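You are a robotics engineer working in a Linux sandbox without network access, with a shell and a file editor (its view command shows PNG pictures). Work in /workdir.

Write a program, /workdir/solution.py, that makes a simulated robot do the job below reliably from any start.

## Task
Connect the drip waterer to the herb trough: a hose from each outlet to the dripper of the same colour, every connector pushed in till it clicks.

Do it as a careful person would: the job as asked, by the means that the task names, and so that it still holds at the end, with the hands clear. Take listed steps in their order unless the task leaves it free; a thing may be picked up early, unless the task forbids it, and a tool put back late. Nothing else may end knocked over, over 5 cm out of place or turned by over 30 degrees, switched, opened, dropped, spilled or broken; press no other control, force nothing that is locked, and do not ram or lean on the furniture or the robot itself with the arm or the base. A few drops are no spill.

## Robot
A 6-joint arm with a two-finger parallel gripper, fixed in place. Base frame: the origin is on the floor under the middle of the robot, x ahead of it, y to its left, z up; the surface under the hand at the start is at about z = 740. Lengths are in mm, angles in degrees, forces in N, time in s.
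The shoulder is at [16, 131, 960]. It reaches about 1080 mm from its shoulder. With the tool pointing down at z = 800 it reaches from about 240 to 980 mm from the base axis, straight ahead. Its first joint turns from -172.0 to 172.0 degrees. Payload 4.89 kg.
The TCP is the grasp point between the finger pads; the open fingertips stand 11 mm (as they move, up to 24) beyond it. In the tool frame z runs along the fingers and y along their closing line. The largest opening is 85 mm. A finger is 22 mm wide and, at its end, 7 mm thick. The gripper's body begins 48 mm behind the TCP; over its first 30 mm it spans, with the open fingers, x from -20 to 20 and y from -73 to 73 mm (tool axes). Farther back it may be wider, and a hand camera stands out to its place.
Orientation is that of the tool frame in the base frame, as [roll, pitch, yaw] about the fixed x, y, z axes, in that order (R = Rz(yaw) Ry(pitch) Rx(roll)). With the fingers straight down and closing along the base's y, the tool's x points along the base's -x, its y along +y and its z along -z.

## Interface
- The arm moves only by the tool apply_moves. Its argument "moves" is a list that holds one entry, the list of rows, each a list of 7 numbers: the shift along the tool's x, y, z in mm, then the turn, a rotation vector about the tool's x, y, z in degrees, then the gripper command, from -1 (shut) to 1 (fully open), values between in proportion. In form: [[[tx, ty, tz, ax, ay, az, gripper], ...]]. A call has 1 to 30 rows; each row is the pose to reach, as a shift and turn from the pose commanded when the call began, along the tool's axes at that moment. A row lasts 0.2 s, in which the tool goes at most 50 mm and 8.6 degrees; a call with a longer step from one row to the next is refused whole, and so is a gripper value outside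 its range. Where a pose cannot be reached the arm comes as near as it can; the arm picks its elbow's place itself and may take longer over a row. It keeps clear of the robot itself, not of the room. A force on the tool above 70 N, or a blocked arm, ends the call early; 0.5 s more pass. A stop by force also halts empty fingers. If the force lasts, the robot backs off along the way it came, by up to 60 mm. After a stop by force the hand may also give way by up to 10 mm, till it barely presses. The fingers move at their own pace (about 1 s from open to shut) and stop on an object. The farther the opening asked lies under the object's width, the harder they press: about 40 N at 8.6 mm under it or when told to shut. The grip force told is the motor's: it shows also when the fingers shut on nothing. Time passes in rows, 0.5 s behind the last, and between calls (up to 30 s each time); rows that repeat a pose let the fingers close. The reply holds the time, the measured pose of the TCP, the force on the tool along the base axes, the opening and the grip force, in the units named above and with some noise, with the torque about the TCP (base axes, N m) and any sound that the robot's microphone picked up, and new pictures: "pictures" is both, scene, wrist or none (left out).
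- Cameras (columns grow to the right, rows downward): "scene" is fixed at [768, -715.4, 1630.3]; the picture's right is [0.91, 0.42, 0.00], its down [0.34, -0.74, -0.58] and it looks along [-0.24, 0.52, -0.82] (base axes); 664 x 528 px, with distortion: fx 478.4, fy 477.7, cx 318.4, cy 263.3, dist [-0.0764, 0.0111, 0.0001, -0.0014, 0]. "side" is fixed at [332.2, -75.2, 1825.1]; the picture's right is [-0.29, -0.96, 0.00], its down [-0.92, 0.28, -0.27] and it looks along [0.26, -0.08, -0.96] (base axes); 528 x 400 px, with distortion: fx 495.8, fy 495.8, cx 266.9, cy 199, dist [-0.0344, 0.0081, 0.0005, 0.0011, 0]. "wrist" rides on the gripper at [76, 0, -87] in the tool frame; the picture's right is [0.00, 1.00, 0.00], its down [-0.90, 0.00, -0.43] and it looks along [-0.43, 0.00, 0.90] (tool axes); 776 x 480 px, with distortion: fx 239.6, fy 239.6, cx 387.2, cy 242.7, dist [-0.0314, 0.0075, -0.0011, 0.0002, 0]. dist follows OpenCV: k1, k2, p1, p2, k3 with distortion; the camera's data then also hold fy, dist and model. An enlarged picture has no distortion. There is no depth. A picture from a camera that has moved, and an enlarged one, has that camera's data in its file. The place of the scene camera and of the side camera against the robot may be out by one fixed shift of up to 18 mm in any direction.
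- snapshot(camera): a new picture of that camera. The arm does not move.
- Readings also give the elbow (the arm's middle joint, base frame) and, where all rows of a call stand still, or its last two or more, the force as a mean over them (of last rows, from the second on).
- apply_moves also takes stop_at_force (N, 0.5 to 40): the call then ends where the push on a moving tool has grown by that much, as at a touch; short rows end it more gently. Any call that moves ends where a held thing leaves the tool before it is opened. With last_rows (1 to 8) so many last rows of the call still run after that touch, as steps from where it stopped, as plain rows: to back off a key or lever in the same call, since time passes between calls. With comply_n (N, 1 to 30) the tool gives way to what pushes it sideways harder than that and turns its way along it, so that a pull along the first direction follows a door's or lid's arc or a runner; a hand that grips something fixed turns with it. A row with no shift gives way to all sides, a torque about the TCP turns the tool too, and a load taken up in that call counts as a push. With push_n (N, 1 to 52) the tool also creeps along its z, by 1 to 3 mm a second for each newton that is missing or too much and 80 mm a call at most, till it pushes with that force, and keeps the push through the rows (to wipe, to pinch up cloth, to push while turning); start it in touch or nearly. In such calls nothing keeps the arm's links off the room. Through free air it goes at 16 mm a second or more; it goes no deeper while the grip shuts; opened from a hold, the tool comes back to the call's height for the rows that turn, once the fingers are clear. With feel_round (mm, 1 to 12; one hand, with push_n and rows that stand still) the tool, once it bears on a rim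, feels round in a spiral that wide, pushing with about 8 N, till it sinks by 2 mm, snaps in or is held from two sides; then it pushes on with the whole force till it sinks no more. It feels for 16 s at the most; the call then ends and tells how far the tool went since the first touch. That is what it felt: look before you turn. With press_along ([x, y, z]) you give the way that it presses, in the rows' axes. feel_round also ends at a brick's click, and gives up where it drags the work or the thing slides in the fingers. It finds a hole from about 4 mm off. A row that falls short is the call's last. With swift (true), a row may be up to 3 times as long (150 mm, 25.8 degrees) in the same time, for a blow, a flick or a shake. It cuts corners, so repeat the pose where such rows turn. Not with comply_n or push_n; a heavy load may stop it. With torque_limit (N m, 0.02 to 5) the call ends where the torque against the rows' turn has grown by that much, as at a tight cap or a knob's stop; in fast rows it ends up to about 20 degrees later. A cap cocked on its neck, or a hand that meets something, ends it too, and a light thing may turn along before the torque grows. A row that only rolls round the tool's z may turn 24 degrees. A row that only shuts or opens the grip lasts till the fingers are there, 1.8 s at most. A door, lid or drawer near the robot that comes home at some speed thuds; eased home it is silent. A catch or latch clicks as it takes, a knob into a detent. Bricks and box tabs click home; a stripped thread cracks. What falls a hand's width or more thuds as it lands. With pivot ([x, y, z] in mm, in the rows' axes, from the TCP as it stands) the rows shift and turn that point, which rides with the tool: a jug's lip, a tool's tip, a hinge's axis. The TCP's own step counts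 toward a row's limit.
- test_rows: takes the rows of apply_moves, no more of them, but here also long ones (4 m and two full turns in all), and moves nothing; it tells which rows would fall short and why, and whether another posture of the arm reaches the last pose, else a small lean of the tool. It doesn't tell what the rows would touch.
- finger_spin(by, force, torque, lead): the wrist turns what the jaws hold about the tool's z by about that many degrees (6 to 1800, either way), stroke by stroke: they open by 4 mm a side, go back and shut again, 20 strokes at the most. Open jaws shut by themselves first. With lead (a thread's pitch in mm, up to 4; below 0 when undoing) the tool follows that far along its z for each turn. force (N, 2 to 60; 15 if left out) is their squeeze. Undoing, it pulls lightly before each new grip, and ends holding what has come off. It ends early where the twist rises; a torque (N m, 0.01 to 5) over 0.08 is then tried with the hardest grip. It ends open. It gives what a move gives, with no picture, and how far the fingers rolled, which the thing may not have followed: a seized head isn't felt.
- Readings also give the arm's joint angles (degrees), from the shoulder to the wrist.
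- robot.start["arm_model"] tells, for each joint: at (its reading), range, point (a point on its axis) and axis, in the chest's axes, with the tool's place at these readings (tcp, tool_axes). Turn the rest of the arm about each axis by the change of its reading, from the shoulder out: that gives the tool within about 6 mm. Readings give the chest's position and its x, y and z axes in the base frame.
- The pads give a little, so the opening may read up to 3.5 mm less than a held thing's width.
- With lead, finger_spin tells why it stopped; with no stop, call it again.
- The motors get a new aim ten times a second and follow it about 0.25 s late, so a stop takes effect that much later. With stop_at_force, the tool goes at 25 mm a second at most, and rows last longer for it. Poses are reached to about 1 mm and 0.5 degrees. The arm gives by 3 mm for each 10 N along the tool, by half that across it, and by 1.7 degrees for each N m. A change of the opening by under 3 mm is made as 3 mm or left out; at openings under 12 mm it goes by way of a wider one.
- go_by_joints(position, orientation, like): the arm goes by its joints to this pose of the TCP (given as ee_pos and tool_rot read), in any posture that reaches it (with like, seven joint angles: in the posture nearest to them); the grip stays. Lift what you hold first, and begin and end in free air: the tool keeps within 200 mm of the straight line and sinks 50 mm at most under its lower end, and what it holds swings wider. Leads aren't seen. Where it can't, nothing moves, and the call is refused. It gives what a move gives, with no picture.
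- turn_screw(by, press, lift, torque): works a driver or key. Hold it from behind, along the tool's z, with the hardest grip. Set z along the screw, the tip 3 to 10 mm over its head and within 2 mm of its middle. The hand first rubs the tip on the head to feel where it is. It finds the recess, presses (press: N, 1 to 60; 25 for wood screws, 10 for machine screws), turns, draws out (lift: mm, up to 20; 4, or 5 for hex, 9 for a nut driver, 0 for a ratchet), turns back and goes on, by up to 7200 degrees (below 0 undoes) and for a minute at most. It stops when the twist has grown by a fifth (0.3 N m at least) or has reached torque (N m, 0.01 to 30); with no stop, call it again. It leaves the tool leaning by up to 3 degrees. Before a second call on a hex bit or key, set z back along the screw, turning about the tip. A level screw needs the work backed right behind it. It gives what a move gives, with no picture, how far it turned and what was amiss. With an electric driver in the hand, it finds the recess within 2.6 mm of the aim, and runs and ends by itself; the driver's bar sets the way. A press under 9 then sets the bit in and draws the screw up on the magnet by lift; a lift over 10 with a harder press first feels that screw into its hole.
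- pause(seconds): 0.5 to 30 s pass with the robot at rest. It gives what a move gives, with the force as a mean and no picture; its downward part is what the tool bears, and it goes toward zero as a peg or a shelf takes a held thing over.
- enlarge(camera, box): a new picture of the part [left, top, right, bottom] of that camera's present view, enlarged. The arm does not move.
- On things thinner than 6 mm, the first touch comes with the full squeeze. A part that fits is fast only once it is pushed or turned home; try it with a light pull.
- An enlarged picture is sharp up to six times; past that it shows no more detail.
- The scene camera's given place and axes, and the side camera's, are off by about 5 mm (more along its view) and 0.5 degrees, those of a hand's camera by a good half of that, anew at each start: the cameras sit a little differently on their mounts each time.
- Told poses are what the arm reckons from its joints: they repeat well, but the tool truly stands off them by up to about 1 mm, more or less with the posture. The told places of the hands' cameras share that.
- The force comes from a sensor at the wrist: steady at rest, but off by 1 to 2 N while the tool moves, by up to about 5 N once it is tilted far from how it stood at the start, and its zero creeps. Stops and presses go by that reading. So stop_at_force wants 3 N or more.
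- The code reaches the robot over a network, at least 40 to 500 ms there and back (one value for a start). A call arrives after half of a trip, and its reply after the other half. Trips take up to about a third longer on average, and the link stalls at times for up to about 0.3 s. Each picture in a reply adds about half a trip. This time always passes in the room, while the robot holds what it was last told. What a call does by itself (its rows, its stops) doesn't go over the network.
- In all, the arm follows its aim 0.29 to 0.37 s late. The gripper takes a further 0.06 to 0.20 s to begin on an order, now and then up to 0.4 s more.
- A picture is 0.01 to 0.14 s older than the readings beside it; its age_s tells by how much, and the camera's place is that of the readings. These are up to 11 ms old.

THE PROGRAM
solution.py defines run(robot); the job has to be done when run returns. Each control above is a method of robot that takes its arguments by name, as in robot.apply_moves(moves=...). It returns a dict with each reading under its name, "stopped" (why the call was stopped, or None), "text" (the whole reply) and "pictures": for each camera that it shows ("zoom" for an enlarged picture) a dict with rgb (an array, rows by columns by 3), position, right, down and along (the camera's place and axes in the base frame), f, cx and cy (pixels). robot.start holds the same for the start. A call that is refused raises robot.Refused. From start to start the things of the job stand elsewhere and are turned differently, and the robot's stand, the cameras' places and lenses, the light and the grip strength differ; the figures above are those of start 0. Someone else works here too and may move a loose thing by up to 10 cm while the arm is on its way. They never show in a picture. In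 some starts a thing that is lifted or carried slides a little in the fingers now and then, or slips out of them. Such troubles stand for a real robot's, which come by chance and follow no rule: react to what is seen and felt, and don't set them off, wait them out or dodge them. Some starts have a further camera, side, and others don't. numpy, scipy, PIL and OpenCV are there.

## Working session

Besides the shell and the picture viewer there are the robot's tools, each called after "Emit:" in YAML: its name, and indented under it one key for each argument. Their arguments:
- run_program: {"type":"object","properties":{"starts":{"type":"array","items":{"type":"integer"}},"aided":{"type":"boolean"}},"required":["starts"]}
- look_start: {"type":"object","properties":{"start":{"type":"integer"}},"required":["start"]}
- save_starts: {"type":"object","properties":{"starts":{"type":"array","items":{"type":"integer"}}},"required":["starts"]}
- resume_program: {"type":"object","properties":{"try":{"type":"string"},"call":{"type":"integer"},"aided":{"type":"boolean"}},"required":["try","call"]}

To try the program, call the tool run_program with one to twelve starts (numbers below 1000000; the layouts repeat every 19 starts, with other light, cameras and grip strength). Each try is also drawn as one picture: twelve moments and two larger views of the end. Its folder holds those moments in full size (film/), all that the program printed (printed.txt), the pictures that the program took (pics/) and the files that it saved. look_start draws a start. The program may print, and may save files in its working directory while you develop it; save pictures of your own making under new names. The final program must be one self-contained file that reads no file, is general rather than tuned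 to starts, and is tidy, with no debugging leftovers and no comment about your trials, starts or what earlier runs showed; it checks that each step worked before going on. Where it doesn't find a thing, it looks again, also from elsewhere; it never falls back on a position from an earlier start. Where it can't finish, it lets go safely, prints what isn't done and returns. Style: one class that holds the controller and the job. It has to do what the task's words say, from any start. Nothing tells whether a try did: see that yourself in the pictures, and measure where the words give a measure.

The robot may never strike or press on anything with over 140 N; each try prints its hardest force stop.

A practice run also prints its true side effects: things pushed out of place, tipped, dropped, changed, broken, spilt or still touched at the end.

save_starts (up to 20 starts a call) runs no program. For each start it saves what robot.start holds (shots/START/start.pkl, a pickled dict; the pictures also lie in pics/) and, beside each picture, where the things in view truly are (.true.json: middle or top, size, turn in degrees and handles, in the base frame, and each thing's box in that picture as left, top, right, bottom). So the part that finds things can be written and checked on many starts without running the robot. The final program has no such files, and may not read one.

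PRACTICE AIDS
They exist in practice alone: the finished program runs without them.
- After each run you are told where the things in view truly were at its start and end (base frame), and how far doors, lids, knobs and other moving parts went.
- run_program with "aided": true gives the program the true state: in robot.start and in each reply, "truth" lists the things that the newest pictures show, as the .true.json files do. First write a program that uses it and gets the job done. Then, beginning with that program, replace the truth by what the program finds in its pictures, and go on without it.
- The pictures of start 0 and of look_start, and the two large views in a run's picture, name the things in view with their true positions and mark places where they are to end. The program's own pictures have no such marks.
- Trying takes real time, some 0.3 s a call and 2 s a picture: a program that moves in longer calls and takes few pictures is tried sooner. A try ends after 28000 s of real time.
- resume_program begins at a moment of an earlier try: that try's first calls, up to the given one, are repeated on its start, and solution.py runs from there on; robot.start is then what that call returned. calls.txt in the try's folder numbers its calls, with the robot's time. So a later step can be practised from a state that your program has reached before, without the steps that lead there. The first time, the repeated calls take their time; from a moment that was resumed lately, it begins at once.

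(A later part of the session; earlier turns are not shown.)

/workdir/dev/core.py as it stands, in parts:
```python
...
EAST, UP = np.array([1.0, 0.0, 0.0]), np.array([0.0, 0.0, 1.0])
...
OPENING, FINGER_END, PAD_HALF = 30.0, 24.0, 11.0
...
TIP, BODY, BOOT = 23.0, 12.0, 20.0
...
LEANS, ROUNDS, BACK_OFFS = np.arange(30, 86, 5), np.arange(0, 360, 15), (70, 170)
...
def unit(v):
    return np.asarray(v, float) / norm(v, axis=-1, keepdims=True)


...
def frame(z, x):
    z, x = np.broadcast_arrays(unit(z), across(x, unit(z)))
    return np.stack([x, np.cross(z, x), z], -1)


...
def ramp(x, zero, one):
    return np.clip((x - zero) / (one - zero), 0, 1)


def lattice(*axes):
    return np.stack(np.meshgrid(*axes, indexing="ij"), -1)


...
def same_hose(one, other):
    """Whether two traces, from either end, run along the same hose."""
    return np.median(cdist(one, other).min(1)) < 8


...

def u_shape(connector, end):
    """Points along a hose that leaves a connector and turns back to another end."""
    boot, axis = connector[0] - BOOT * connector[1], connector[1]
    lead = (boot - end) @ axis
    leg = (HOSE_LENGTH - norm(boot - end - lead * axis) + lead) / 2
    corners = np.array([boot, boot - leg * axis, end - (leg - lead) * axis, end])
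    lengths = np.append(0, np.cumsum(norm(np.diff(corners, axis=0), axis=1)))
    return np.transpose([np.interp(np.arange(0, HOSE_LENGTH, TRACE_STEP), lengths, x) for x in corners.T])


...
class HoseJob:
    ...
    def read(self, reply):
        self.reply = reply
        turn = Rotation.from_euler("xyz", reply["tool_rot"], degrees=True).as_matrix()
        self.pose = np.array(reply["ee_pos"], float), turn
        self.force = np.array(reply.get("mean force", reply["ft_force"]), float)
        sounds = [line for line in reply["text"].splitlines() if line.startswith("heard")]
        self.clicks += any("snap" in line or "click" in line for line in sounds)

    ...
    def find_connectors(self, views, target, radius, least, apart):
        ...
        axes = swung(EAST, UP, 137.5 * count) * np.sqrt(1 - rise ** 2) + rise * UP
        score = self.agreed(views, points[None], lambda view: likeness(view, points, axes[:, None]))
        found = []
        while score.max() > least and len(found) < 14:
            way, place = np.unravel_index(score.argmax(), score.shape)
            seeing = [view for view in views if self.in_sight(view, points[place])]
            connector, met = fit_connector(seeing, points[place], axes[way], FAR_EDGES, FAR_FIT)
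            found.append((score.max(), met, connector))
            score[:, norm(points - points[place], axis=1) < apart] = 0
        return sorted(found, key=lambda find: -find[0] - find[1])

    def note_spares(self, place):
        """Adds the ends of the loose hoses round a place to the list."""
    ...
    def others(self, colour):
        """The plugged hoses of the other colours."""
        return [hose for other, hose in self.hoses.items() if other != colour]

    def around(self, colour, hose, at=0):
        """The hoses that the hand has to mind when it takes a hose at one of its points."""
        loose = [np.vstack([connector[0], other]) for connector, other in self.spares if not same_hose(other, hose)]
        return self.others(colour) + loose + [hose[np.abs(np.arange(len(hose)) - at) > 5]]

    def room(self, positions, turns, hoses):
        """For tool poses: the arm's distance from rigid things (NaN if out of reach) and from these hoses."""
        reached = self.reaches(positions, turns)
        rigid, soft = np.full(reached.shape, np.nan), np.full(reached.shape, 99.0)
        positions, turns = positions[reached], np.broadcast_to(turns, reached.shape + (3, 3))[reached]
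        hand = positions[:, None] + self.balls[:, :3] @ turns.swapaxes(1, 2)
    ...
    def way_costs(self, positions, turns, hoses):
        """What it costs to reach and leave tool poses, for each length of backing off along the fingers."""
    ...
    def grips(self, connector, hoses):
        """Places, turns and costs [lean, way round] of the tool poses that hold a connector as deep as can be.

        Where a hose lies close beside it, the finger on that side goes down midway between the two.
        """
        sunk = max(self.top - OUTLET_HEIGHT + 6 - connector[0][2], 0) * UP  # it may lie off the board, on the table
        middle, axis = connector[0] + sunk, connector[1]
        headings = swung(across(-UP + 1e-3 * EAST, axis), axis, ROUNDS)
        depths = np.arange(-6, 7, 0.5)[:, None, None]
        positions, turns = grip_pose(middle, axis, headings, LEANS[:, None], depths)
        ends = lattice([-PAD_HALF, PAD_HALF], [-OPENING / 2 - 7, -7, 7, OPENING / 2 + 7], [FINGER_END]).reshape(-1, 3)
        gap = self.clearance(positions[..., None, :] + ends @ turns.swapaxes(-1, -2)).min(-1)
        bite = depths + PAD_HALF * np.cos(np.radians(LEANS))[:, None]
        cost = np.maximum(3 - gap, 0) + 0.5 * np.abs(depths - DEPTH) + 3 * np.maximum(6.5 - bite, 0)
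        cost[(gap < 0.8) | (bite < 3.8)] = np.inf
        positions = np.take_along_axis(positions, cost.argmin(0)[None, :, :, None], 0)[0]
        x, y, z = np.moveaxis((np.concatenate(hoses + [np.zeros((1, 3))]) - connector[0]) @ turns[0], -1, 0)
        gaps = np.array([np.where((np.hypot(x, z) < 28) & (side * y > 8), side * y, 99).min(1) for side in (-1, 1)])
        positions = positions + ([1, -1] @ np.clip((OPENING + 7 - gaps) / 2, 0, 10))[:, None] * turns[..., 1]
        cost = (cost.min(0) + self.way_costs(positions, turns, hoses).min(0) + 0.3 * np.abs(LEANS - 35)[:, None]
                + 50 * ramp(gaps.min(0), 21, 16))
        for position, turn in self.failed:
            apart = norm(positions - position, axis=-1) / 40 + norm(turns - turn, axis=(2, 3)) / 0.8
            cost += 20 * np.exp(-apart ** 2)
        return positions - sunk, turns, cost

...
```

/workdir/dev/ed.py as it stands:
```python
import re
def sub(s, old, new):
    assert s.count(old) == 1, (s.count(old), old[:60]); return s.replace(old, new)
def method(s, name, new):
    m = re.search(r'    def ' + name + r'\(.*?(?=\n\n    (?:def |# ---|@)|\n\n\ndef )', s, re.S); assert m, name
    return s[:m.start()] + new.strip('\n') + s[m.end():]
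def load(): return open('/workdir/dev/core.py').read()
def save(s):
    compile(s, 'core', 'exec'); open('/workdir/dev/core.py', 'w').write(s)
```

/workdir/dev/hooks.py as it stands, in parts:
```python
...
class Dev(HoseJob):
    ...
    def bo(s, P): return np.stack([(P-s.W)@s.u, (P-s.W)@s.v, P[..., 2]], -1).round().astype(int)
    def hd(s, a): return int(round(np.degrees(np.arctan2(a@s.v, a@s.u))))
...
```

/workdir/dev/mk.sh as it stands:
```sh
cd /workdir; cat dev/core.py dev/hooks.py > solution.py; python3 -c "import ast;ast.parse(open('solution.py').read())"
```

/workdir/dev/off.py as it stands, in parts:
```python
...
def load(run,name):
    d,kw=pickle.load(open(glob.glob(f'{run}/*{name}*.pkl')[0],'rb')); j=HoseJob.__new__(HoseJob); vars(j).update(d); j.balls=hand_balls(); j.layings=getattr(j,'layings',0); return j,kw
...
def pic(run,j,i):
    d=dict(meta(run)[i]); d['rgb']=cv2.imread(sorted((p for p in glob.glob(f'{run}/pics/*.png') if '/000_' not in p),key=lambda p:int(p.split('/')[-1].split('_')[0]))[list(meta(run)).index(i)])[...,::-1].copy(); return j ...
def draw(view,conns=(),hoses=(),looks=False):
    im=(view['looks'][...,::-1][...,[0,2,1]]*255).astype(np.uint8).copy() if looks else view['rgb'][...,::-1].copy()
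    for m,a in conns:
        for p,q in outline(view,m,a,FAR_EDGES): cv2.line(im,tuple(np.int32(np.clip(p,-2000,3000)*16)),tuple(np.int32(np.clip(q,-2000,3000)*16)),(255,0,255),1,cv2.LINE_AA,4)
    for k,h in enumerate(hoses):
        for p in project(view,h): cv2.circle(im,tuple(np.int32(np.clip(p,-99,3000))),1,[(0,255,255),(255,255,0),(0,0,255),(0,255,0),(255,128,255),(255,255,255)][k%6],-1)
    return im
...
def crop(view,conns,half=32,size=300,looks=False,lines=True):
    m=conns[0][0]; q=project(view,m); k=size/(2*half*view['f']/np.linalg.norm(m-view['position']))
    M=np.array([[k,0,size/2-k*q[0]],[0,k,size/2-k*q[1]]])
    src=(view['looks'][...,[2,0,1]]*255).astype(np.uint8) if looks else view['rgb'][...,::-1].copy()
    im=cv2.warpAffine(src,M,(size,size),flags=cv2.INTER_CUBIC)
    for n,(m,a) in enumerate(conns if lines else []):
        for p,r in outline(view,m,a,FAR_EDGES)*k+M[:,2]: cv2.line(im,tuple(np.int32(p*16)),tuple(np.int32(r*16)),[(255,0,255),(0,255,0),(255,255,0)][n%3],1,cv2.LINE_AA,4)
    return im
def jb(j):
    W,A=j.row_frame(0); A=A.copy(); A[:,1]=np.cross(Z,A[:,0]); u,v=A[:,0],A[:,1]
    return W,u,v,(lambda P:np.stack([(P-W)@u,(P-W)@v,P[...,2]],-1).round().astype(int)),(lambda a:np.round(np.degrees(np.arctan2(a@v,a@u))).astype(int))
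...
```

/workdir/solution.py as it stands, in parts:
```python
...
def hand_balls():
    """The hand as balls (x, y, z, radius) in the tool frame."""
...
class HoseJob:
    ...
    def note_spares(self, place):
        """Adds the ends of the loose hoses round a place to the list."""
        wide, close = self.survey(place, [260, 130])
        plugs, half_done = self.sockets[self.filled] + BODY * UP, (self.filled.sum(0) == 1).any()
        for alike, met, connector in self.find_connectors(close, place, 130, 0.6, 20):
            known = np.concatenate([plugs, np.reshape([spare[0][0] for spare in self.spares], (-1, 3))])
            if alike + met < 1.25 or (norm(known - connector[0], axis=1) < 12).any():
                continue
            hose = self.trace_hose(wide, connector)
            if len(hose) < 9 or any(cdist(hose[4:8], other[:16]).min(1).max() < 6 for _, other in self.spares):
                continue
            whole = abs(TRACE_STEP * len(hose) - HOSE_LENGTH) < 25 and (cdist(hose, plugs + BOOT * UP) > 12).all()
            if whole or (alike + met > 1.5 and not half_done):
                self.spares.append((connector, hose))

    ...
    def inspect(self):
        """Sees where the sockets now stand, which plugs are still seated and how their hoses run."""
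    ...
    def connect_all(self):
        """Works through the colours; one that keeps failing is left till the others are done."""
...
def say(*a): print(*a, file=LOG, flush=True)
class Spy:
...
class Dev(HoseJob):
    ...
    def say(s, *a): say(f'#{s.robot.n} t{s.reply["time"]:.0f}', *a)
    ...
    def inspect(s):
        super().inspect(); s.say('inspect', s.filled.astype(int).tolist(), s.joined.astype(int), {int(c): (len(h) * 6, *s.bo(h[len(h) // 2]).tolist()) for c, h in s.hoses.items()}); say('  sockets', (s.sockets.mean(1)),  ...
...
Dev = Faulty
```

View /tmp/m1.png

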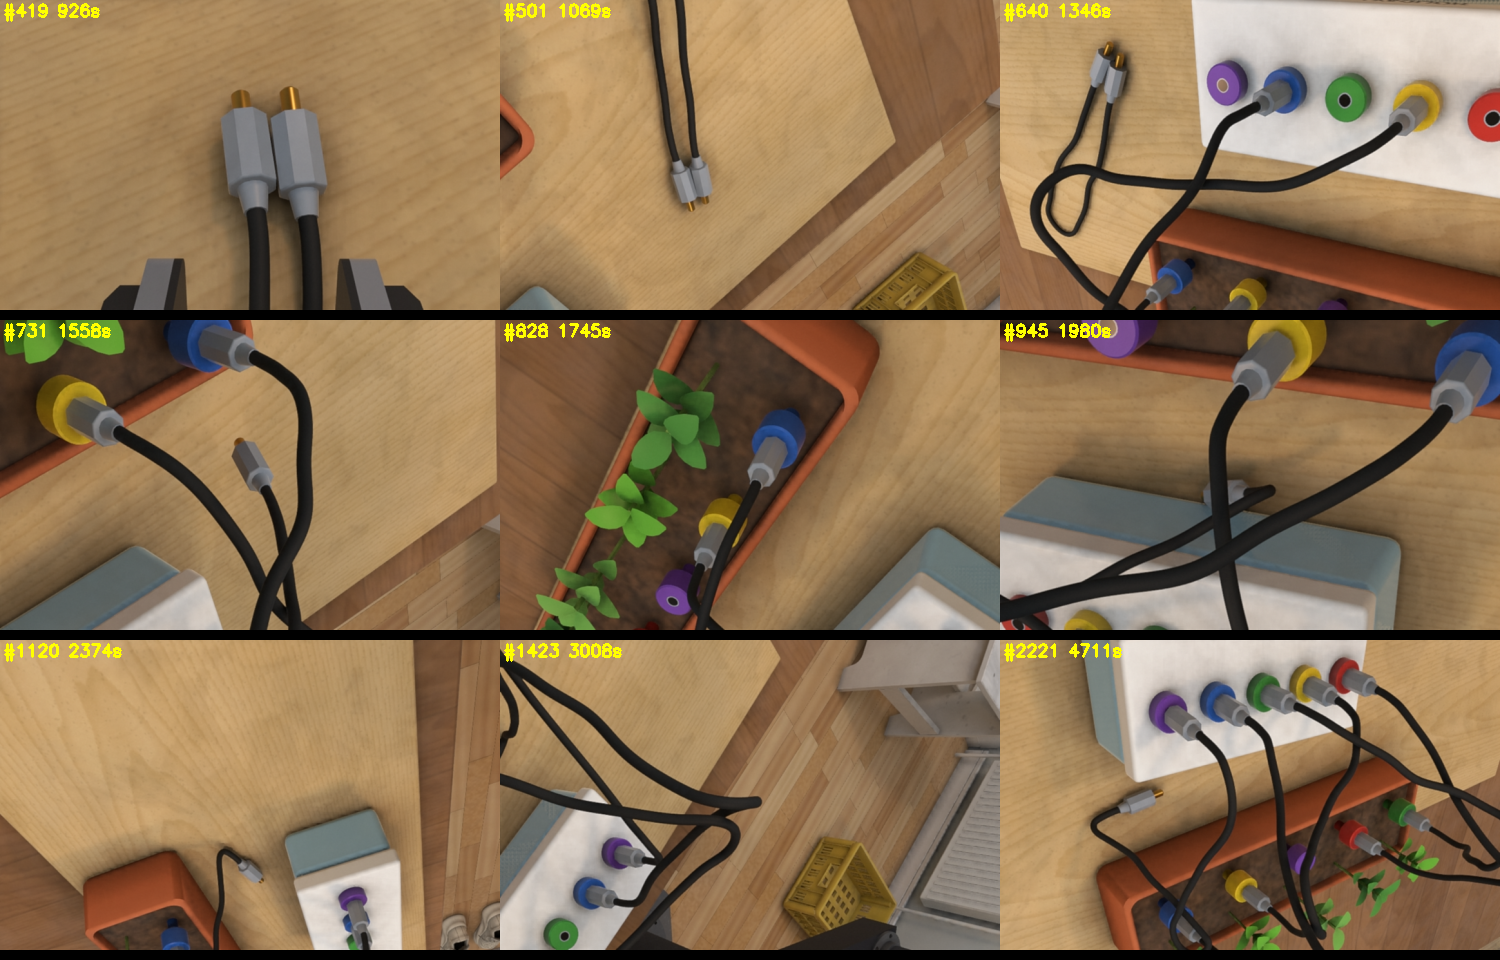

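View /tmp/m.png

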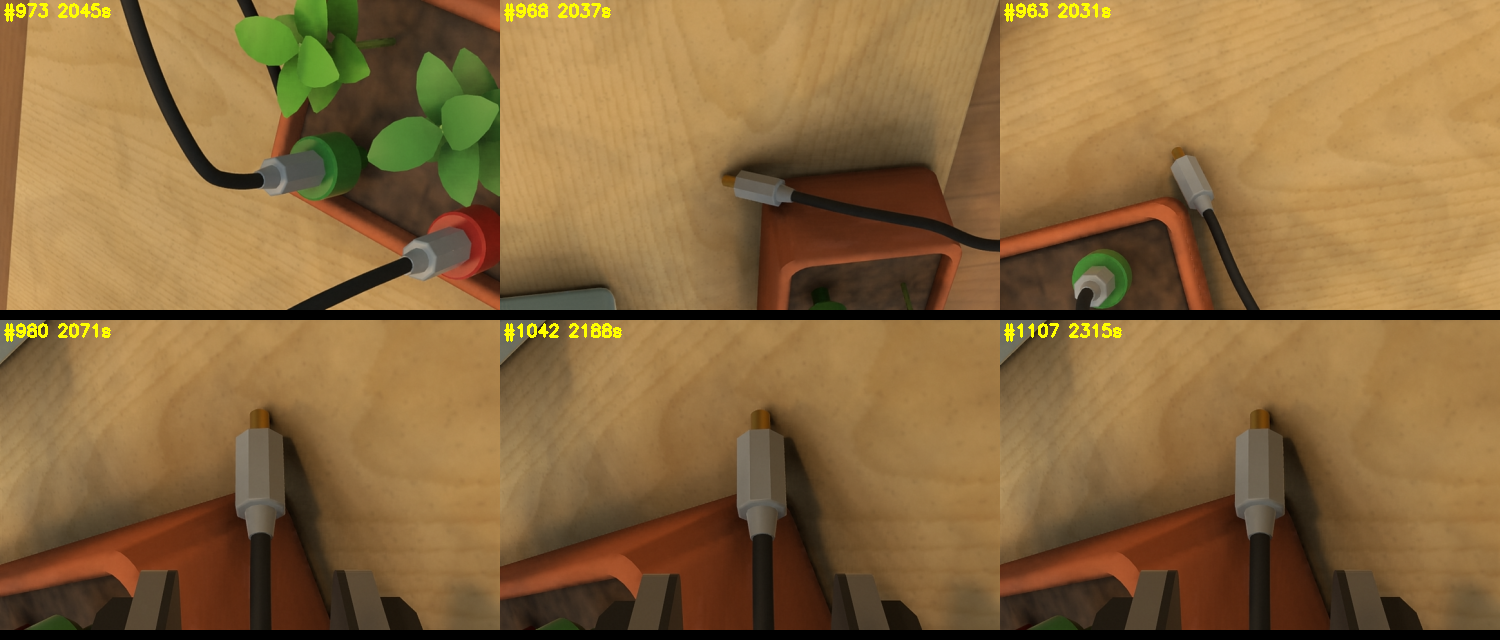

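```bash
cd /workdir; cp dev/core.py dev/core_v9.py; cat > /tmp/e1.py <<'EOF'
exec(open('/workdir/dev/ed.py').read()); s=load()
s=sub(s,'''def u_shape(connector, end):''','''def shell(connector):
    """Points in a connector's body that lie as deep under its skin as the middle of a hose does."""
    points = lattice([-4, 4], [-4, 4], np.linspace(3 - BODY, BODY - 3, 4)).reshape(-1, 3)
    return connector[0] + points @ frame(connector[1], UP).T


def u_shape(connector, end):''')
s=method(s,'around','''    def around(self, colour, hose, at=0):
        """The hoses that the hand has to mind when it takes a hose at one of its points; last, the rest of that one."""
        loose, own = [], [hose[np.abs(np.arange(len(hose)) - at) > 5]]
        for connector, other in self.spares:
            if not same_hose(other, hose):
                loose.append(np.vstack([shell(connector), other]))
            elif at or other is not hose:
                own.append(shell(connector))
        return self.others(colour) + loose + [np.vstack(own)]
''')
s=sub(s,'''        x, y, z = np.moveaxis((np.concatenate(hoses + [np.zeros((1, 3))]) - connector[0]) @ turns[0], -1, 0)
        gaps = np.array([np.where((np.hypot(x, z) < 28) & (side * y > 8), side * y, 99).min(1) for side in (-1, 1)])
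        positions = positions + ([1, -1] @ np.clip((OPENING + 7 - gaps) / 2, 0, 10))[:, None] * turns[..., 1]
        cost = (cost.min(0) + self.way_costs(positions, turns, hoses).min(0) + 0.3 * np.abs(LEANS - 35)[:, None]
                + 50 * ramp(gaps.min(0), 21, 16))
''','''        x, y, z = np.moveaxis((np.vstack(hoses + [UP]) + sunk - positions[..., None, :]) @ turns, -1, 0)
        passed = (np.abs(x) < PAD_HALF + 4) & (z > -10) & (z < FINGER_END + 4)
        gaps = np.array([np.where(passed & (side * y > 8), side * y, 99).min(-1) for side in (-1, 1)])
        left, right = np.clip((OPENING + 3 - gaps) / 2, 0, 11.5)
        positions = positions + (left - right)[..., None] * turns[..., 1]
        cost = (cost.min(0) + self.way_costs(positions, turns, hoses).min(0) + 0.3 * np.abs(LEANS - 35)[:, None]
                + 25 * ramp(gaps.min(0), 19, 12))
''')
save(s)
EOF
python3 /tmp/e1.py; cat dev/t21.py; cat dev/off.py | head -40; ls runs/020_start117/*plan* runs/020_start111/*plan*
```

```text
# t21.py run:call ...  replan from dumps
exec(open('/workdir/dev/off.py').read())
for a in sys.argv[1:]:
    run,n=a.split(':'); fs=sorted(glob.glob(f'runs/{run}/*_plan*.pkl')); f=min(fs,key=lambda f:abs(int(f.split('/')[-1][:4])-int(n))); j,kw=load('runs/'+run,f.split('/')[-1][:-4]); W,u,v,bo,hd=jb(j); t=time.time()
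    first='plan1' in f; c=kw['colour']; ends=kw['ends']; pl=j.plan_first if first else j.plan_second
    if first: ends=[e for e in ends if j.in_the_way(e[1])] or ends
    out=f'{run[-2:]}:{f.split("/")[-1][:10]} {j.colour_name(c)} '+str([(*bo(p.connector[0]).tolist(),round(p.cost) if p.cost<1e9 else 'inf') for p in pl(c,ends)])
    def lay(colour,end,moved,at,grip,goal):
        global out; out+=f' LAY {bo(end[0][0])}>{bo(moved[0][0])} at {at} grip {bo(grip[0])} g{hd(grip[1][:,2])} down{90-angle(grip[1][:,2],-Z):.0f} goal {bo(goal[0])} g{hd(goal[1][:,2])} down{90-angle(goal[1][:,2],-Z):.0f}'
    j.lay_aside=lay
    try: p=j.choose(c,ends,pl); out+=f' direct {bo(p.connector[0])} c{p.cost:.0f}'
    except Trouble as e: out+=' !'+str(e)[:12]
    print(out,'%.0fs'%(time.time()-t),flush=True)
exec(open('/workdir/dev/core.py').read())
import pickle,time,glob,sys
np.set_printoptions(precision=1, suppress=True, linewidth=220); Z=UP
L=pickle.load(open('/workdir/dev/layouts.pkl','rb'))
def board(run):
    W,u,v=L[int(run.rstrip('/').split('start')[-1])%19]
    return W,u,v,(lambda P:np.stack([(P-W)@u,(P-W)@v,P[...,2]],-1)),(lambda a:np.stack([a@u,a@v,a[...,2]],-1))
def load(run,name):
    d,kw=pickle.load(open(glob.glob(f'{run}/*{name}*.pkl')[0],'rb')); j=HoseJob.__new__(HoseJob); vars(j).update(d); j.balls=hand_balls(); j.layings=getattr(j,'layings',0); return j,kw
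_M={}
def meta(run):
    if run not in _M:
        _M[run]={}; f=open(run+'/meta.pkl','rb')
        try:
            while 1: d=pickle.load(f); _M[run][d['id']]=d
        except EOFError: pass
    return _M[run]
def pic(run,j,i):
    d=dict(meta(run)[i]); d['rgb']=cv2.imread(sorted((p for p in glob.glob(f'{run}/pics/*.png') if '/000_' not in p),key=lambda p:int(p.split('/')[-1].split('_')[0]))[list(meta(run)).index(i)])[...,::-1].copy(); return j.prepare(j.view_of(d,j.mount))
def draw(view,conns=(),hoses=(),looks=False):
    im=(view['looks'][...,::-1][...,[0,2,1]]*255).astype(np.uint8).copy() if looks else view['rgb'][...,::-1].copy()
    for m,a in conns:
        for p,q in outline(view,m,a,FAR_EDGES): cv2.line(im,tuple(np.int32(np.clip(p,-2000,3000)*16)),tuple(np.int32(np.clip(q,-2000,3000)*16)),(255,0,255),1,cv2.LINE_AA,4)
    for k,h in enumerate(hoses):
        for p in project(view,h): cv2.circle(im,tuple(np.int32(np.clip(p,-99,3000))),1,[(0,255,255),(255,255,0),(0,0,255),(0,255,0),(255,128,255),(255,255,255)][k%6],-1)
    return im
def show(ims,cols=3,width=1500):
    w=width//cols; h=int(w*.62); out=[]
    for im in ims:
        s=min(w/im.shape[1],h/im.shape[0]); r=cv2.resize(im,None,fx=s,fy=s,interpolation=cv2.INTER_AREA); o=np.zeros((h,w,3),np.uint8); o[:r.shape[0],:r.shape[1]]=r[:h,:w]; out.append(o)
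    while len(out)%cols: out.append(out[0]*0)
    cv2.imwrite('/tmp/m.png',np.vstack([np.hstack(out[i:i+cols]) for i in range(0,len(out),cols)]))
def crop(view,conns,half=32,size=300,looks=False,lines=True):
    m=conns[0][0]; q=project(view,m); k=size/(2*half*view['f']/np.linalg.norm(m-view['position']))
    M=np.array([[k,0,size/2-k*q[0]],[0,k,size/2-k*q[1]]])
    src=(view['looks'][...,[2,0,1]]*255).astype(np.uint8) if looks else view['rgb'][...,::-1].copy()
    im=cv2.warpAffine(src,M,(size,size),flags=cv2.INTER_CUBIC)
    for n,(m,a) in enumerate(conns if lines else []):
        for p,r in outline(view,m,a,FAR_EDGES)*k+M[:,2]: cv2.line(im,tuple(np.int32(p*16)),tuple(np.int32(r*16)),[(255,0,255),(0,255,0),(255,255,0)][n%3],1,cv2.LINE_AA,4)
    return im
runs/020_start111/0079_plan1.pkl
runs/020_start111/0223_plan1.pkl
runs/020_start111/0364_plan1.pkl
runs/020_start111/0506_plan1.pkl
runs/020_start111/0565_plan2.pkl
runs/020_start111/0620_plan1.pkl
runs/020_start111/0711_plan1.pkl
runs/020_start111/0801_plan1.pkl
runs/020_start111/0941_plan1.pkl
runs/020_start111/1034_plan1.pkl
runs/020_start111/1124_plan1.pkl
runs/020_start111/1265_plan1.pkl
runs/020_start111/1329_plan2.pkl
runs/020_start111/1414_plan1.pkl
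runs/020_start111/1505_plan1.pkl
runs/020_start111/1649_plan1.pkl
runs/020_start111/1787_plan1.pkl
runs/020_start111/1924_plan1.pkl
runs/020_start111/2017_plan1.pkl
runs/020_start111/2105_plan1.pkl
runs/020_start117/0078_plan1.pkl
runs/020_start117/0137_plan2.pkl
runs/020_start117/0191_plan1.pkl
runs/020_start117/0290_plan1.pkl
runs/020_start117/0352_plan2.pkl
runs/020_start117/0411_plan1.pkl
runs/020_start117/0501_plan1.pkl
runs/020_start117/0640_plan1.pkl
runs/020_start117/0731_plan2.pkl
runs/020_start117/0828_plan2.pkl
runs/020_start117/0945_plan2.pkl
runs/020_start117/1120_plan2.pkl
runs/020_start117/1238_plan2.pkl
runs/020_start117/1331_plan2.pkl
runs/020_start117/1423_plan2.pkl
runs/020_start117/1484_plan2.pkl
runs/020_start117/1553_plan1.pkl
runs/020_start117/1615_plan2.pkl
runs/020_start117/1672_plan1.pkl
runs/020_start117/1846_plan1.pkl
runs/020_start117/1914_plan1.pkl
runs/020_start117/1977_plan2.pkl
runs/020_start117/2084_plan2.pkl
runs/020_start117/2221_plan2.pkl
runs/020_start117/2387_plan2.pkl
```

```bash
cd /workdir; python3 dev/t21.py 020_start111:79 020_start111:223 020_start111:620 020_start111:711 020_start111:1034 020_start111:1265 020_start111:1649 020_start117:191 020_start117:290 020_start117:411 020_start117:640 020_start117:1553 020_start117:2221 020_start117:2387 020_start117:1120 2>&1 | cut -c1-330
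```

```text
11:0079_plan1 yellow [(-28, 205, 758, 104), (-28, 365, 758, 107), (-28, 325, 758, 90), (-28, 245, 758, 69), (-28, 405, 758, 95), (-28, 285, 757, 111), (-28, -311, 757, 135), (-28, -220, 757, 129), (-28, -351, 757, 178), (-28, -260, 756, 170)] direct [-28 245 758] c69 18s
11:0223_plan1 yellow [(81, -104, 758, 'inf'), (108, -121, 760, 77)] direct [ 108 -121  760] c77 26s
11:0620_plan1 blue [(-29, 285, 758, 202), (-29, 365, 758, 194), (-29, 325, 758, 211), (-29, 404, 758, 227), (32, -156, 760, 131), (-37, -372, 758, 118), (49, -165, 759, 41)] direct [  49 -165  759] c41 23s
11:0711_plan1 blue [(45, -145, 759, 98), (31, -167, 756, 55)] direct [  31 -167  756] c55 20s
11:1034_plan1 blue [(-29, 365, 758, 195), (-29, 325, 758, 210), (-29, 285, 758, 201), (-28, 404, 758, 226), (-42, -360, 758, 61), (-27, -239, 758, 50), (-16, -212, 760, 83), (-29, -375, 757, 112)] direct [ -27 -239  758] c50 23s
11:1265_plan1 blue [(-29, 365, 758, 194), (-29, 404, 758, 227), (-28, 285, 758, 201), (-29, 324, 758, 209), (-28, -239, 758, 61), (-42, -361, 758, 59), (-28, -376, 760, 102)] direct [ -42 -361  758] c59 22s
11:1649_plan1 purple [(-29, 366, 758, 202), (-29, 286, 758, 207), (-29, 325, 758, 211), (-29, 405, 758, 233), (-25, -278, 758, 32)] direct [ -25 -278  758] c32 19s
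17:0191_plan1 blue [(-28, 285, 757, 205), (-28, 325, 758, 209), (-28, 406, 757, 226), (-28, 365, 758, 199), (-28, -220, 758, 27), (-28, -310, 758, 31), (-28, -260, 758, 81), (-28, -350, 757, 87)] direct [ -28 -220  758] c27 23s
17:0290_plan1 blue [(-28, 405, 758, 224), (-28, 365, 758, 199), (-28, 285, 758, 203), (-28, 325, 758, 211), (-28, -311, 758, 33), (-28, -350, 758, 84), (27, -252, 759, 36), (5, -284, 758, 80)] direct [ -28 -311  758] c33 23s
17:0411_plan1 purple [(-28, 405, 758, 228), (-28, 365, 758, 214), (-28, 285, 758, 219), (-28, 325, 758, 206), (27, -252, 759, 56)] direct [  27 -252  759] c56 21s
17:0640_plan1 purple [(-28, 325, 758, 204), (-28, 285, 758, 219), (-28, 365, 758, 214), (-29, 406, 757, 230), (21, -240, 758, 141)] direct [  21 -240  758] c141 37s
17:1553_plan1 red [(-50, 365, 758, 77), (-47, 326, 758, 44), (-53, 405, 758, 41), (-57, 446, 757, 128)] direct [-53 405 758] c41 21s
17:2221_plan2 purple [(97, -75, 758, 'inf')] LAY [ 97 -75 758]>[  50 -165  774] at 6 grip [ 112 -136  787] g96 down42 goal [  47 -180  847] g80 down40 !a loose end  11s
17:2387_plan2 purple [(94, -63, 745, 'inf')] LAY [ 94 -63 745]>[  50 -165  774] at 6 grip [  94 -123  784] g58 down56 goal [  34 -172  849] g24 down50 !a loose end  13s
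17:1120_plan2 purple [(86, -73, 758, 'inf')] LAY [ 86 -73 758]>[  50 -165  774] at 6 grip [ 108 -126  789] g89 down58 goal [  44 -177  848] g63 down45 !a loose end  11s
```

```bash
cd /workdir; cat > /tmp/e2.py <<'EOF'
exec(open('/workdir/dev/ed.py').read()); s=load()
s=sub(s,'''            score[:, norm(points - points[place], axis=1) < apart] = 0
''','''            offsets, beside = points - points[place], unit(np.cross(axes[way], UP) + 1e-9)
            score[:, (norm(offsets, axis=1) < apart) & (np.abs(offsets @ beside) < 11)] = 0
''')
save(s)
EOF
python3 /tmp/e2.py; tail -5 dev/off.py; cat > dev/t22.py <<'EOF'
# t22.py run:call ... note_spares offline
exec(open('/workdir/dev/off.py').read())
ims=[]
for a in sys.argv[1:]:
    run,n=a.split(':'); run='runs/'+run; j,kw=load(run,'%04d_survey'%int(n)); W,u,v,bo,hd=jb(j); t=time.time()
    views=[[pic(run,j,i) for i in x] for x in kw['views']]; j.survey=lambda *a,**k:views; j.spares=[]
    fc=j.find_connectors
    def f(*a):
        r=fc(*a); print('  ',[(round(float(l),2),round(float(m),2),*bo(c[0]).tolist(),hd(c[1])) for l,m,c in r]); return r
    j.find_connectors=f
    j.note_spares(kw['target']); print(a,[(*bo(c[0]).tolist(),hd(c[1]),len(h)*6,bo(h[-1])[:2].tolist()) for c,h in j.spares],'%.0fs'%(time.time()-t))
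    if j.spares:
        c=min(j.spares,key=lambda s:norm(s[0][0]-s[1][-1]))[0]
        for vw in views[1][:2]: ims.append(crop(dict(vw,rgb=draw(vw,hoses=[h for _,h in j.spares])[...,::-1]),[c]+[s[0] for s in j.spares],half=60,size=370))
while len(ims)%4: ims.append(ims[0]*0)
cv2.imwrite('/tmp/m.png',np.vstack([np.hstack(ims[i:i+4]) for i in range(0,len(ims),4)]))
EOF
grep -B2 'spares' runs/020_start111/log.txt | grep 'survey.*-295' | cut -d' ' -f1 | paste -s;  grep -B2 'spares' runs/020_start117/log.txt | grep 'survey.*-295' | cut -d' ' -f1 | paste -s
```

```text
    calls=[l.split() for l in open(run+'/calls.txt')]; E=[int(c[0]) for c in calls if c[3] in('enlarge','snapshot')]
    fs=sorted((f for f in glob.glob(run+'/pics/*.png') if '/000_' not in f),key=lambda f:int(os.path.basename(f).split('_')[0]))
    def get(c):
        f=fs[E.index(c)]; d=json.load(open(f[:-3]+'json')); d['rgb']=cv2.imread(f)[...,::-1].copy(); return j.prepare(j.view_of(d,j.mount))
    return E,get
#79	#173	#314	#456	#711	#801	#891	#1034	#1124	#1215	#1505	#1599	#1874	#2017	#2105
#78	#290	#501	#589
```

```bash
cd /workdir; python3 dev/t22.py 020_start111:711 020_start111:1215 020_start111:1599 020_start111:1874 020_start117:501 020_start117:589 2>&1 | cut -c1-600
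```

```text
   [(0.92, 0.86, -42, -360, 758, np.int64(-162)), (0.93, 0.83, 45, -145, 759, np.int64(136)), (0.93, 0.81, 31, -167, 756, np.int64(170)), (0.91, 0.82, -36, -377, 758, np.int64(-170)), (0.6, 0.65, -8, -125, 829, np.int64(5))]
020_start111:711 [(-42, -360, 758, np.int64(-162), 408, [-13, -372]), (45, -145, 759, np.int64(136), 408, [55, -172]), (31, -167, 756, np.int64(170), 414, [55, -171]), (-36, -377, 758, np.int64(-170), 408, [-20, -353])] 12s
   [(0.86, 0.95, -28, -239, 758, np.int64(-171)), (0.92, 0.9, -18, -213, 760, np.int64(151)), (0.91, 0.88, -42, -361, 758, np.int64(-162)), (0.9, 0.83, -36, -377, 758, np.int64(-170))]
020_start111:1215 [(-28, -239, 758, np.int64(-171), 414, [-5, -235]), (-42, -361, 758, np.int64(-162), 408, [-14, -373]), (-36, -377, 758, np.int64(-170), 408, [-19, -353])] 10s
   [(0.88, 0.94, -25, -278, 758, np.int64(164)), (0.93, 0.84, -4, -257, 760, np.int64(125))]
020_start111:1599 [(-25, -278, 758, np.int64(164), 414, [-4, -283])] 6s
   [(0.95, 0.91, -5, -256, 759, np.int64(122)), (0.89, 0.9, -26, -276, 758, np.int64(160))]
020_start111:1874 [(-5, -256, 759, np.int64(122), 408, [-2, -284])] 5s
   [(0.93, 0.84, 20, -251, 758, np.int64(160)), (0.93, 0.71, 25, -237, 756, np.int64(161)), (0.61, 0.55, 33, -245, 737, np.int64(-175))]
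020_start117:501 [(20, -251, 758, np.int64(160), 408, [47, -246]), (25, -237, 756, np.int64(161), 408, [42, -259])] 7s
   [(0.82, 0.82, 29, -232, 759, np.int64(155)), (0.87, 0.52, 21, -240, 758, np.int64(124)), (0.65, 0.63, 18, -245, 759, np.int64(151))]
020_start117:589 [(29, -232, 759, np.int64(155), 408, [38, -258]), (18, -245, 759, np.int64(151), 408, [50, -243])] 7s
```

View /tmp/m.png

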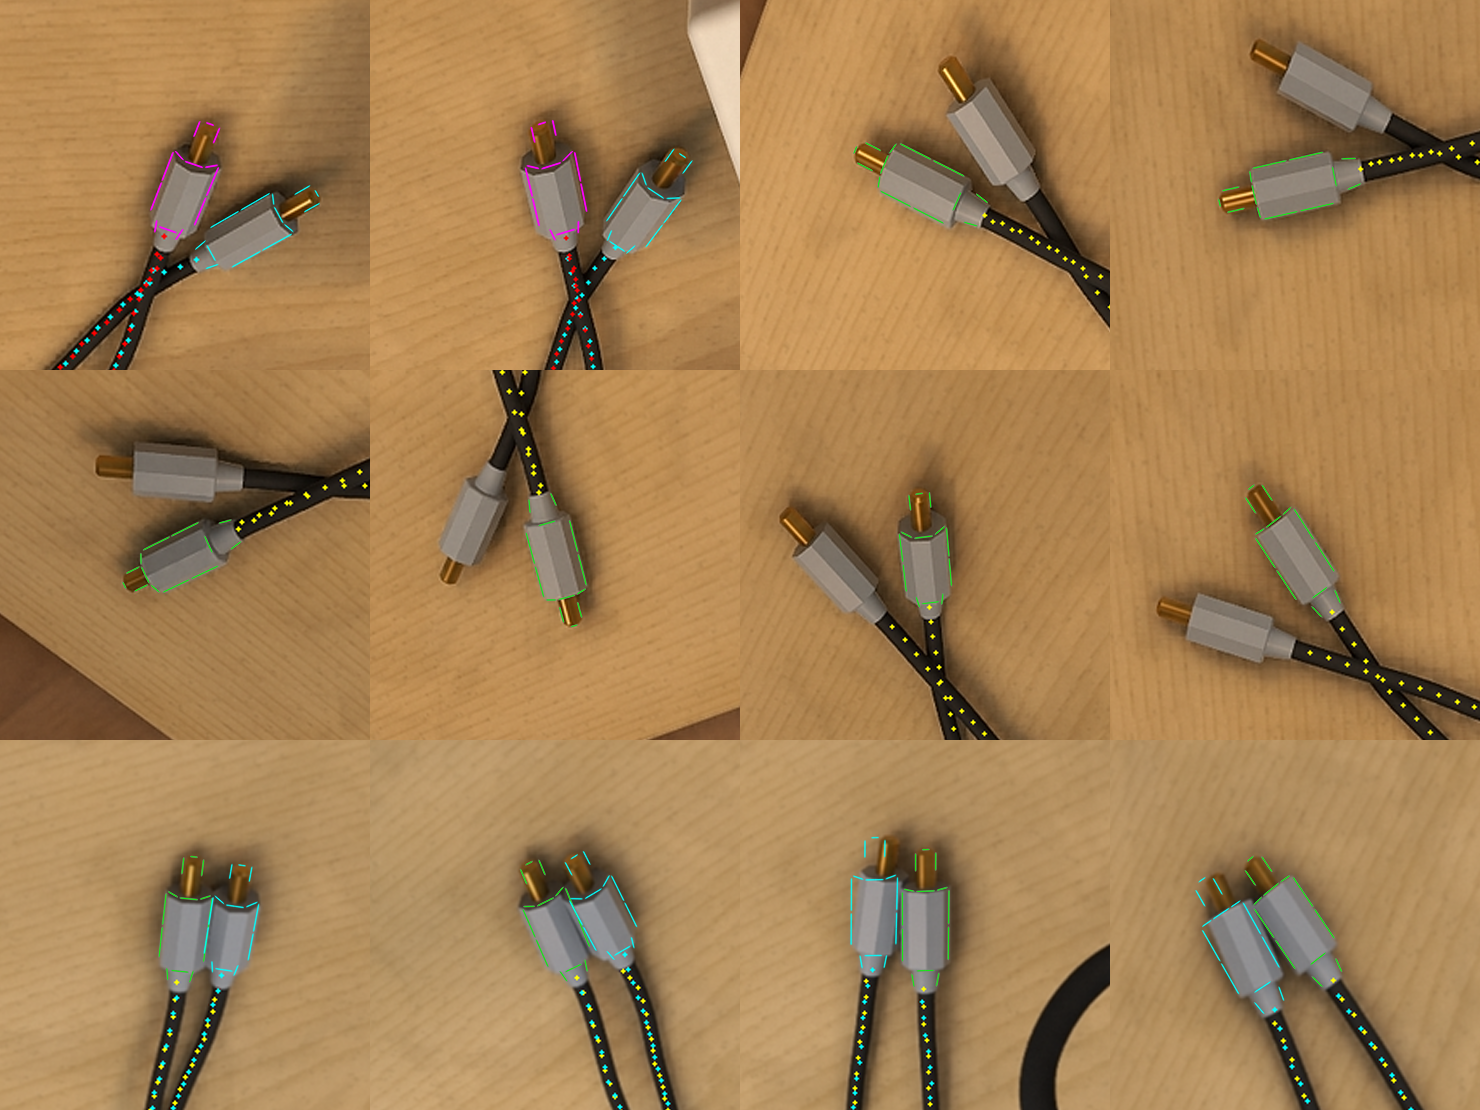

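```bash
cd /workdir; cat > /tmp/e3.py <<'EOF'
exec(open('/workdir/dev/ed.py').read()); s=load()
s=sub(s,'''            if len(hose) < 9 or any(cdist(hose[4:8], other[:16]).min(1).max() < 6 for _, other in self.spares):
                continue
''','''            if len(hose) < 9 or (alike + met < 1.6 and any(same_hose(hose[4:8], its[:16]) for _, its in self.spares)):
                continue
''')
save(s)
EOF
python3 /tmp/e3.py; python3 dev/t22.py 020_start111:1215 020_start111:1599 020_start111:1874 020_start117:501 020_start117:589 020_start117:78 020_start111:79 020_start111:314 2>&1 | grep -v '^  ' | sed 's/np.int64//g' | cut -c1-400
cat > dev/resume.py <<'EOF'

# ======================= resume (development only)
import glob
def run(robot):
    best = None
    for f in RESUME:
        d, kw = pickle.load(open(glob.glob('/workdir/runs/' + f + '*.pkl')[0], 'rb'))
        e = np.linalg.norm(d['pose'][0] - robot.start['ee_pos'])
        if best is None or e < best[0]: best = e, d, f
    job = Dev.__new__(Dev); vars(job).update(best[1]); job.robot = Spy(robot); job.balls = hand_balls(); job.drops = set(); job.cut = None; job.bad = 0; job.failed = []; job.spares = []
    job.read(robot.apply_moves(moves=[[[0, 0, 0, 0, 0, 0, job.opening / 42.5 - 1]]])); job.say('RESUME', best[2], best[0])
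    plug = job.plug; n0 = job.filled.sum()
    def plug2(*a):
        plug(*a)
        if job.filled.sum() >= n0 + MORE: raise KeyboardInterrupt
    job.plug = plug2
    try: job.connect_all()
    except KeyboardInterrupt: job.say('CAPPED')
    except Exception: say('CRASH', traceback.format_exc()); raise
    job.say('END', job.filled.sum(), job.joined.sum())
EOF
sh dev/mk.sh; cat dev/resume.py >> solution.py; echo "RESUME=['020_start117/0411_plan','020_start111/0620_plan']; MORE=4; CAP=5; TMAX=9999" >> solution.py; sed -n '411,412p' runs/020_start117/calls.txt | cut -c1-150; sed -n '620,621p' runs/020_start111/calls.txt | cut -c1-150
```

```text
020_start111:1215 [(-28, -239, 758, (-171), 414, [-5, -235]), (-18, -213, 760, (151), 408, [-5, -234]), (-42, -361, 758, (-162), 408, [-14, -373]), (-36, -377, 758, (-170), 408, [-19, -353])] 9s
020_start111:1599 [(-25, -278, 758, (164), 414, [-4, -283]), (-4, -257, 760, (125), 408, [-3, -284])] 5s
020_start111:1874 [(-5, -256, 759, (122), 408, [-2, -284]), (-26, -276, 758, (160), 414, [-6, -283])] 4s
020_start117:501 [(20, -251, 758, (160), 408, [47, -246]), (25, -237, 756, (161), 408, [42, -259])] 5s
020_start117:589 [(29, -232, 759, (155), 408, [38, -258]), (18, -245, 759, (151), 408, [50, -243])] 6s
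020_start117:78 [(-28, -220, 758, (-180), 408, [-4, -260]), (-28, -310, 758, (-179), 408, [-5, -350]), (-28, -260, 758, (-180), 408, [-5, -220]), (-28, -350, 757, (180), 408, [-3, -310])] 10s
020_start111:79 [(-28, -311, 757, (180), 408, [-1, -350]), (-28, -220, 757, (-180), 408, [-4, -260]), (-28, -351, 757, (180), 408, [-3, -310]), (-28, -260, 756, (180), 408, [-3, -220])] 9s
020_start111:314 [(-27, -310, 758, (180), 234, [112, -137]), (-28, -220, 758, (-180), 408, [-4, -259]), (-28, -260, 758, (180), 408, [-4, -220]), (-27, -350, 758, (180), 438, [7, -262])] 10s
411 892.1 s enlarge
412 908.7 s apply_moves
620 1059.7 s enlarge
621 1076.8 s apply_moves
```

Emit:
resume_program:
  try: "020_start117"
  call: 411

```text
start 117: the program crashed; ended at 929 s after 26 calls; force stops 0; side effects: none; picture: runs/021_start117/film.png
truly, at the start (base frame, mm): drip hose middle [800.0, -109.0, 754.0]; hose connector middle [727.0, -14.0, 757.0], turned -133.0 degrees; hose connector middle [700.0, -43.0, 757.0], turned -133.0 degrees; drip hose middle [745.0, -167.0, 754.0]; hose connector middle [673.0, -72.0, 757.0], turned -133.0 degrees; hose connector middle [645.0, -101.0, 757.0], turned -133.0 degrees; drip hose middle [690.0, -226.0, 754.0]; hose connector middle [618.0, -130.0, 757.0], turned -133.0 degrees; hose connector middle [590.0, -159.0, 757.0], turned -133.0 degrees; drip hose middle [372.0, -564.0, 754.0]; hose connector middle [299.0, -469.0, 757.0], turned -133.0 degrees; hose connector middle [272.0, -498.0, 757.0], turned -133.0 degrees; drip hose middle [310.0, -630.0, 754.0]; hose connector middle [238.0, -535.0, 757.0], turned -133.0 degrees; hose connector middle [210.0, -564.0, 757.0], turned -133.0 degrees; drip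 waterer middle [472.0, -329.0, 792.0], turned -133.0 degrees
truly, at the end (base frame, mm): drip hose middle [800.0, -109.0, 754.0]; hose connector middle [727.0, -14.0, 757.0], turned -133.0 degrees; hose connector middle [700.0, -43.0, 757.0], turned -133.0 degrees; drip hose middle [745.0, -167.0, 754.0]; hose connector middle [673.0, -72.0, 757.0], turned -133.0 degrees; hose connector middle [645.0, -101.0, 757.0], turned -133.0 degrees; drip hose middle [476.0, -416.0, 924.0]; hose connector middle [541.0, -490.0, 847.0], turned 165.0 degrees; hose connector middle [499.0, -300.0, 845.0], turned -176.0 degrees; drip hose middle [367.0, -632.0, 768.0]; hose connector middle [328.0, -521.0, 757.0], turned -67.0 degrees; hose connector middle [314.0, -527.0, 758.0], turned 119.0 degrees; drip hose middle [487.0, -444.0, 948.0]; hose connector middle [493.0, -541.0, 847.0], turned -135.0 degrees; hose connector middle [444.0, -358.0, 845.0], turned -147.0 degrees
Traceback (most recent call last):
  File "solution.py", line 1522, in run
    try: job.connect_all()
         ~~~~~~~~~~~~~~~^^
  File "solution.py", line 1387, in connect_all
    (self.plug_second_end if self.filled[:, colour].any() else self.plug_first_end)(colour)
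    ~~~~~~~~~~~~~~~~~~~~~~~~~~~~~~~~~~~~~~~~~~~~~~~~~~~~~~~~~~~~~~~~~~~~~~~~~~~~~~~^^^^^^^^
  File "solution.py", line 1368, in plug_first_end
    self.find_spares()
    ~~~~~~~~~~~~~~~~^^
  File "solution.py", line 791, in find_spares
    self.note_spares(middle + axes @ [out, along, 7 - OUTLET_HEIGHT])
    ~~~~~~~~~~~~~~~~^^^^^^^^^^^^^^^^^^^^^^^^^^^^^^^^^^^^^^^^^^^^^^^^^
  File "solution.py", line 1463, in note_spares
    super().note_spares(place); s.say('spares', [(*s.bo(c[0]).tolist(), len(h) * 6) for c, h in s.spares])
    ~~~~~~~~~~~~~~~~~~~^^^^^^^
  File "solution.py", line 768, in note_spares
    wide, close = self.survey(place, [260, 130])
                  ~~~~~~~~~~~^^^^^^^^^^^^^^^^^^^
  File "solution.py", line 1461, in survey
    r = super().survey(target, *a, **k); dump(s, 'survey', target=target, views=[ids(x) for x in r]); s.say('survey', s.bo(target), len(r[0])); return r
                                         ~~~~^^^^^^^^^^^^^^^^^^^^^^^^^^^^^^^^^^^^^^^^^^^^^^^^^^^^^^^
  File "solution.py", line 1446, in dump
    pickle.dump((d, kw), open(f'{job.robot.n:04d}_{name}.pkl', 'wb'))
    ~~~~~~~~~~~^^^^^^^^^^^^^^^^^^^^^^^^^^^^^^^^^^^^^^^^^^^^^^^^^^^^^^
AttributeError: Can't get local object 'run.<locals>.plug2'
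```

Emit:
resume_program:
  try: "020_start111"
  call: 620

```text
start 111: the program crashed; ended at 1087 s after 26 calls; force stops 0; side effects: none; picture: runs/022_start111/film.png
truly, at the start (base frame, mm): drip hose middle [821.0, -119.0, 754.0]; hose connector middle [746.0, -25.0, 757.0], turned -131.0 degrees; hose connector middle [720.0, -55.0, 757.0], turned -132.0 degrees; drip hose middle [768.0, -178.0, 754.0]; hose connector middle [693.0, -85.0, 757.0], turned -131.0 degrees; hose connector middle [667.0, -115.0, 757.0], turned -132.0 degrees; drip hose middle [715.0, -238.0, 754.0]; hose connector middle [640.0, -145.0, 757.0], turned -131.0 degrees; hose connector middle [614.0, -175.0, 757.0], turned -132.0 degrees; drip hose middle [407.0, -587.0, 754.0]; hose connector middle [332.0, -493.0, 757.0], turned -131.0 degrees; hose connector middle [305.0, -523.0, 757.0], turned -132.0 degrees; drip hose middle [348.0, -654.0, 754.0]; hose connector middle [272.0, -561.0, 757.0], turned -131.0 degrees; hose connector middle [246.0, -591.0, 757.0], turned -132.0 degrees
truly, at the end (base frame, mm): drip hose middle [821.0, -119.0, 754.0]; hose connector middle [746.0, -25.0, 757.0], turned -132.0 degrees; hose connector middle [720.0, -55.0, 757.0], turned -131.0 degrees; drip hose middle [768.0, -178.0, 754.0]; hose connector middle [693.0, -85.0, 757.0], turned -132.0 degrees; hose connector middle [667.0, -115.0, 757.0], turned -131.0 degrees; drip hose middle [477.0, -592.0, 755.0]; hose connector middle [433.0, -487.0, 759.0], turned 8.0 degrees; hose connector middle [410.0, -497.0, 757.0], turned 40.0 degrees; drip hose middle [533.0, -420.0, 950.0]; hose connector middle [574.0, -507.0, 847.0], turned 164.0 degrees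; hose connector middle [527.0, -318.0, 845.0], turned -175.0 degrees; drip hose middle [329.0, -650.0, 754.0]; hose connector middle [228.0, -589.0, 757.0], turned -113.0 degrees; hose connector middle [221.0, -605.0, 757.0], turned -122.0 degrees; drip waterer middle [500.0, -348.0, 792.0], turned -132.0 degrees
Traceback (most recent call last):
  File "solution.py", line 1522, in run
    try: job.connect_all()
         ~~~~~~~~~~~~~~~^^
  File "solution.py", line 1387, in connect_all
    (self.plug_second_end if self.filled[:, colour].any() else self.plug_first_end)(colour)
    ~~~~~~~~~~~~~~~~~~~~~~~~~~~~~~~~~~~~~~~~~~~~~~~~~~~~~~~~~~~~~~~~~~~~~~~~~~~~~~~^^^^^^^^
  File "solution.py", line 1368, in plug_first_end
    self.find_spares()
    ~~~~~~~~~~~~~~~~^^
  File "solution.py", line 791, in find_spares
    self.note_spares(middle + axes @ [out, along, 7 - OUTLET_HEIGHT])
    ~~~~~~~~~~~~~~~~^^^^^^^^^^^^^^^^^^^^^^^^^^^^^^^^^^^^^^^^^^^^^^^^^
  File "solution.py", line 1463, in note_spares
    super().note_spares(place); s.say('spares', [(*s.bo(c[0]).tolist(), len(h) * 6) for c, h in s.spares])
    ~~~~~~~~~~~~~~~~~~~^^^^^^^
  File "solution.py", line 768, in note_spares
    wide, close = self.survey(place, [260, 130])
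                  ~~~~~~~~~~~^^^^^^^^^^^^^^^^^^^
  File "solution.py", line 1461, in survey
    r = super().survey(target, *a, **k); dump(s, 'survey', target=target, views=[ids(x) for x in r]); s.say('survey', s.bo(target), len(r[0])); return r
                                         ~~~~^^^^^^^^^^^^^^^^^^^^^^^^^^^^^^^^^^^^^^^^^^^^^^^^^^^^^^^
  File "solution.py", line 1446, in dump
    pickle.dump((d, kw), open(f'{job.robot.n:04d}_{name}.pkl', 'wb'))
    ~~~~~~~~~~~^^^^^^^^^^^^^^^^^^^^^^^^^^^^^^^^^^^^^^^^^^^^^^^^^^^^^^
AttributeError: Can't get local object 'run.<locals>.plug2'
```

```bash
cd /workdir; cat > dev/resume.py <<'EOF'

# ======================= resume (development only)
import glob
class Resumed(Dev):
    def plug(s, *a):
        super().plug(*a); s.more -= 1
        if not s.more: s.inspect(); raise KeyboardInterrupt
def run(robot):
    best = None
    for f in RESUME:
        d, kw = pickle.load(open(glob.glob('/workdir/runs/' + f + '*.pkl')[0], 'rb'))
        e = np.linalg.norm(d['pose'][0] - robot.start['ee_pos'])
        if best is None or e < best[0]: best = e, d, f
    job = Resumed.__new__(Resumed); vars(job).update(best[1]); job.robot = Spy(robot); job.balls = hand_balls(); job.drops = set(); job.cut = None; job.bad = 0; job.failed = []; job.spares = []; job.more = MORE
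    job.read(robot.apply_moves(moves=[[[0, 0, 0, 0, 0, 0, job.opening / 42.5 - 1]]])); job.say('RESUME', best[2], best[0])
    try: job.connect_all()
    except KeyboardInterrupt: job.say('CAPPED')
    except Exception: say('CRASH', traceback.format_exc()); raise
    job.say('END', job.filled.sum(), job.joined.sum())
EOF
sh dev/mk.sh; cat dev/resume.py >> solution.py; echo "RESUME=['020_start117/0411_plan','020_start111/0620_plan']; MORE=4; CAP=5; TMAX=9999" >> solution.py
```

```text
(no output)
```

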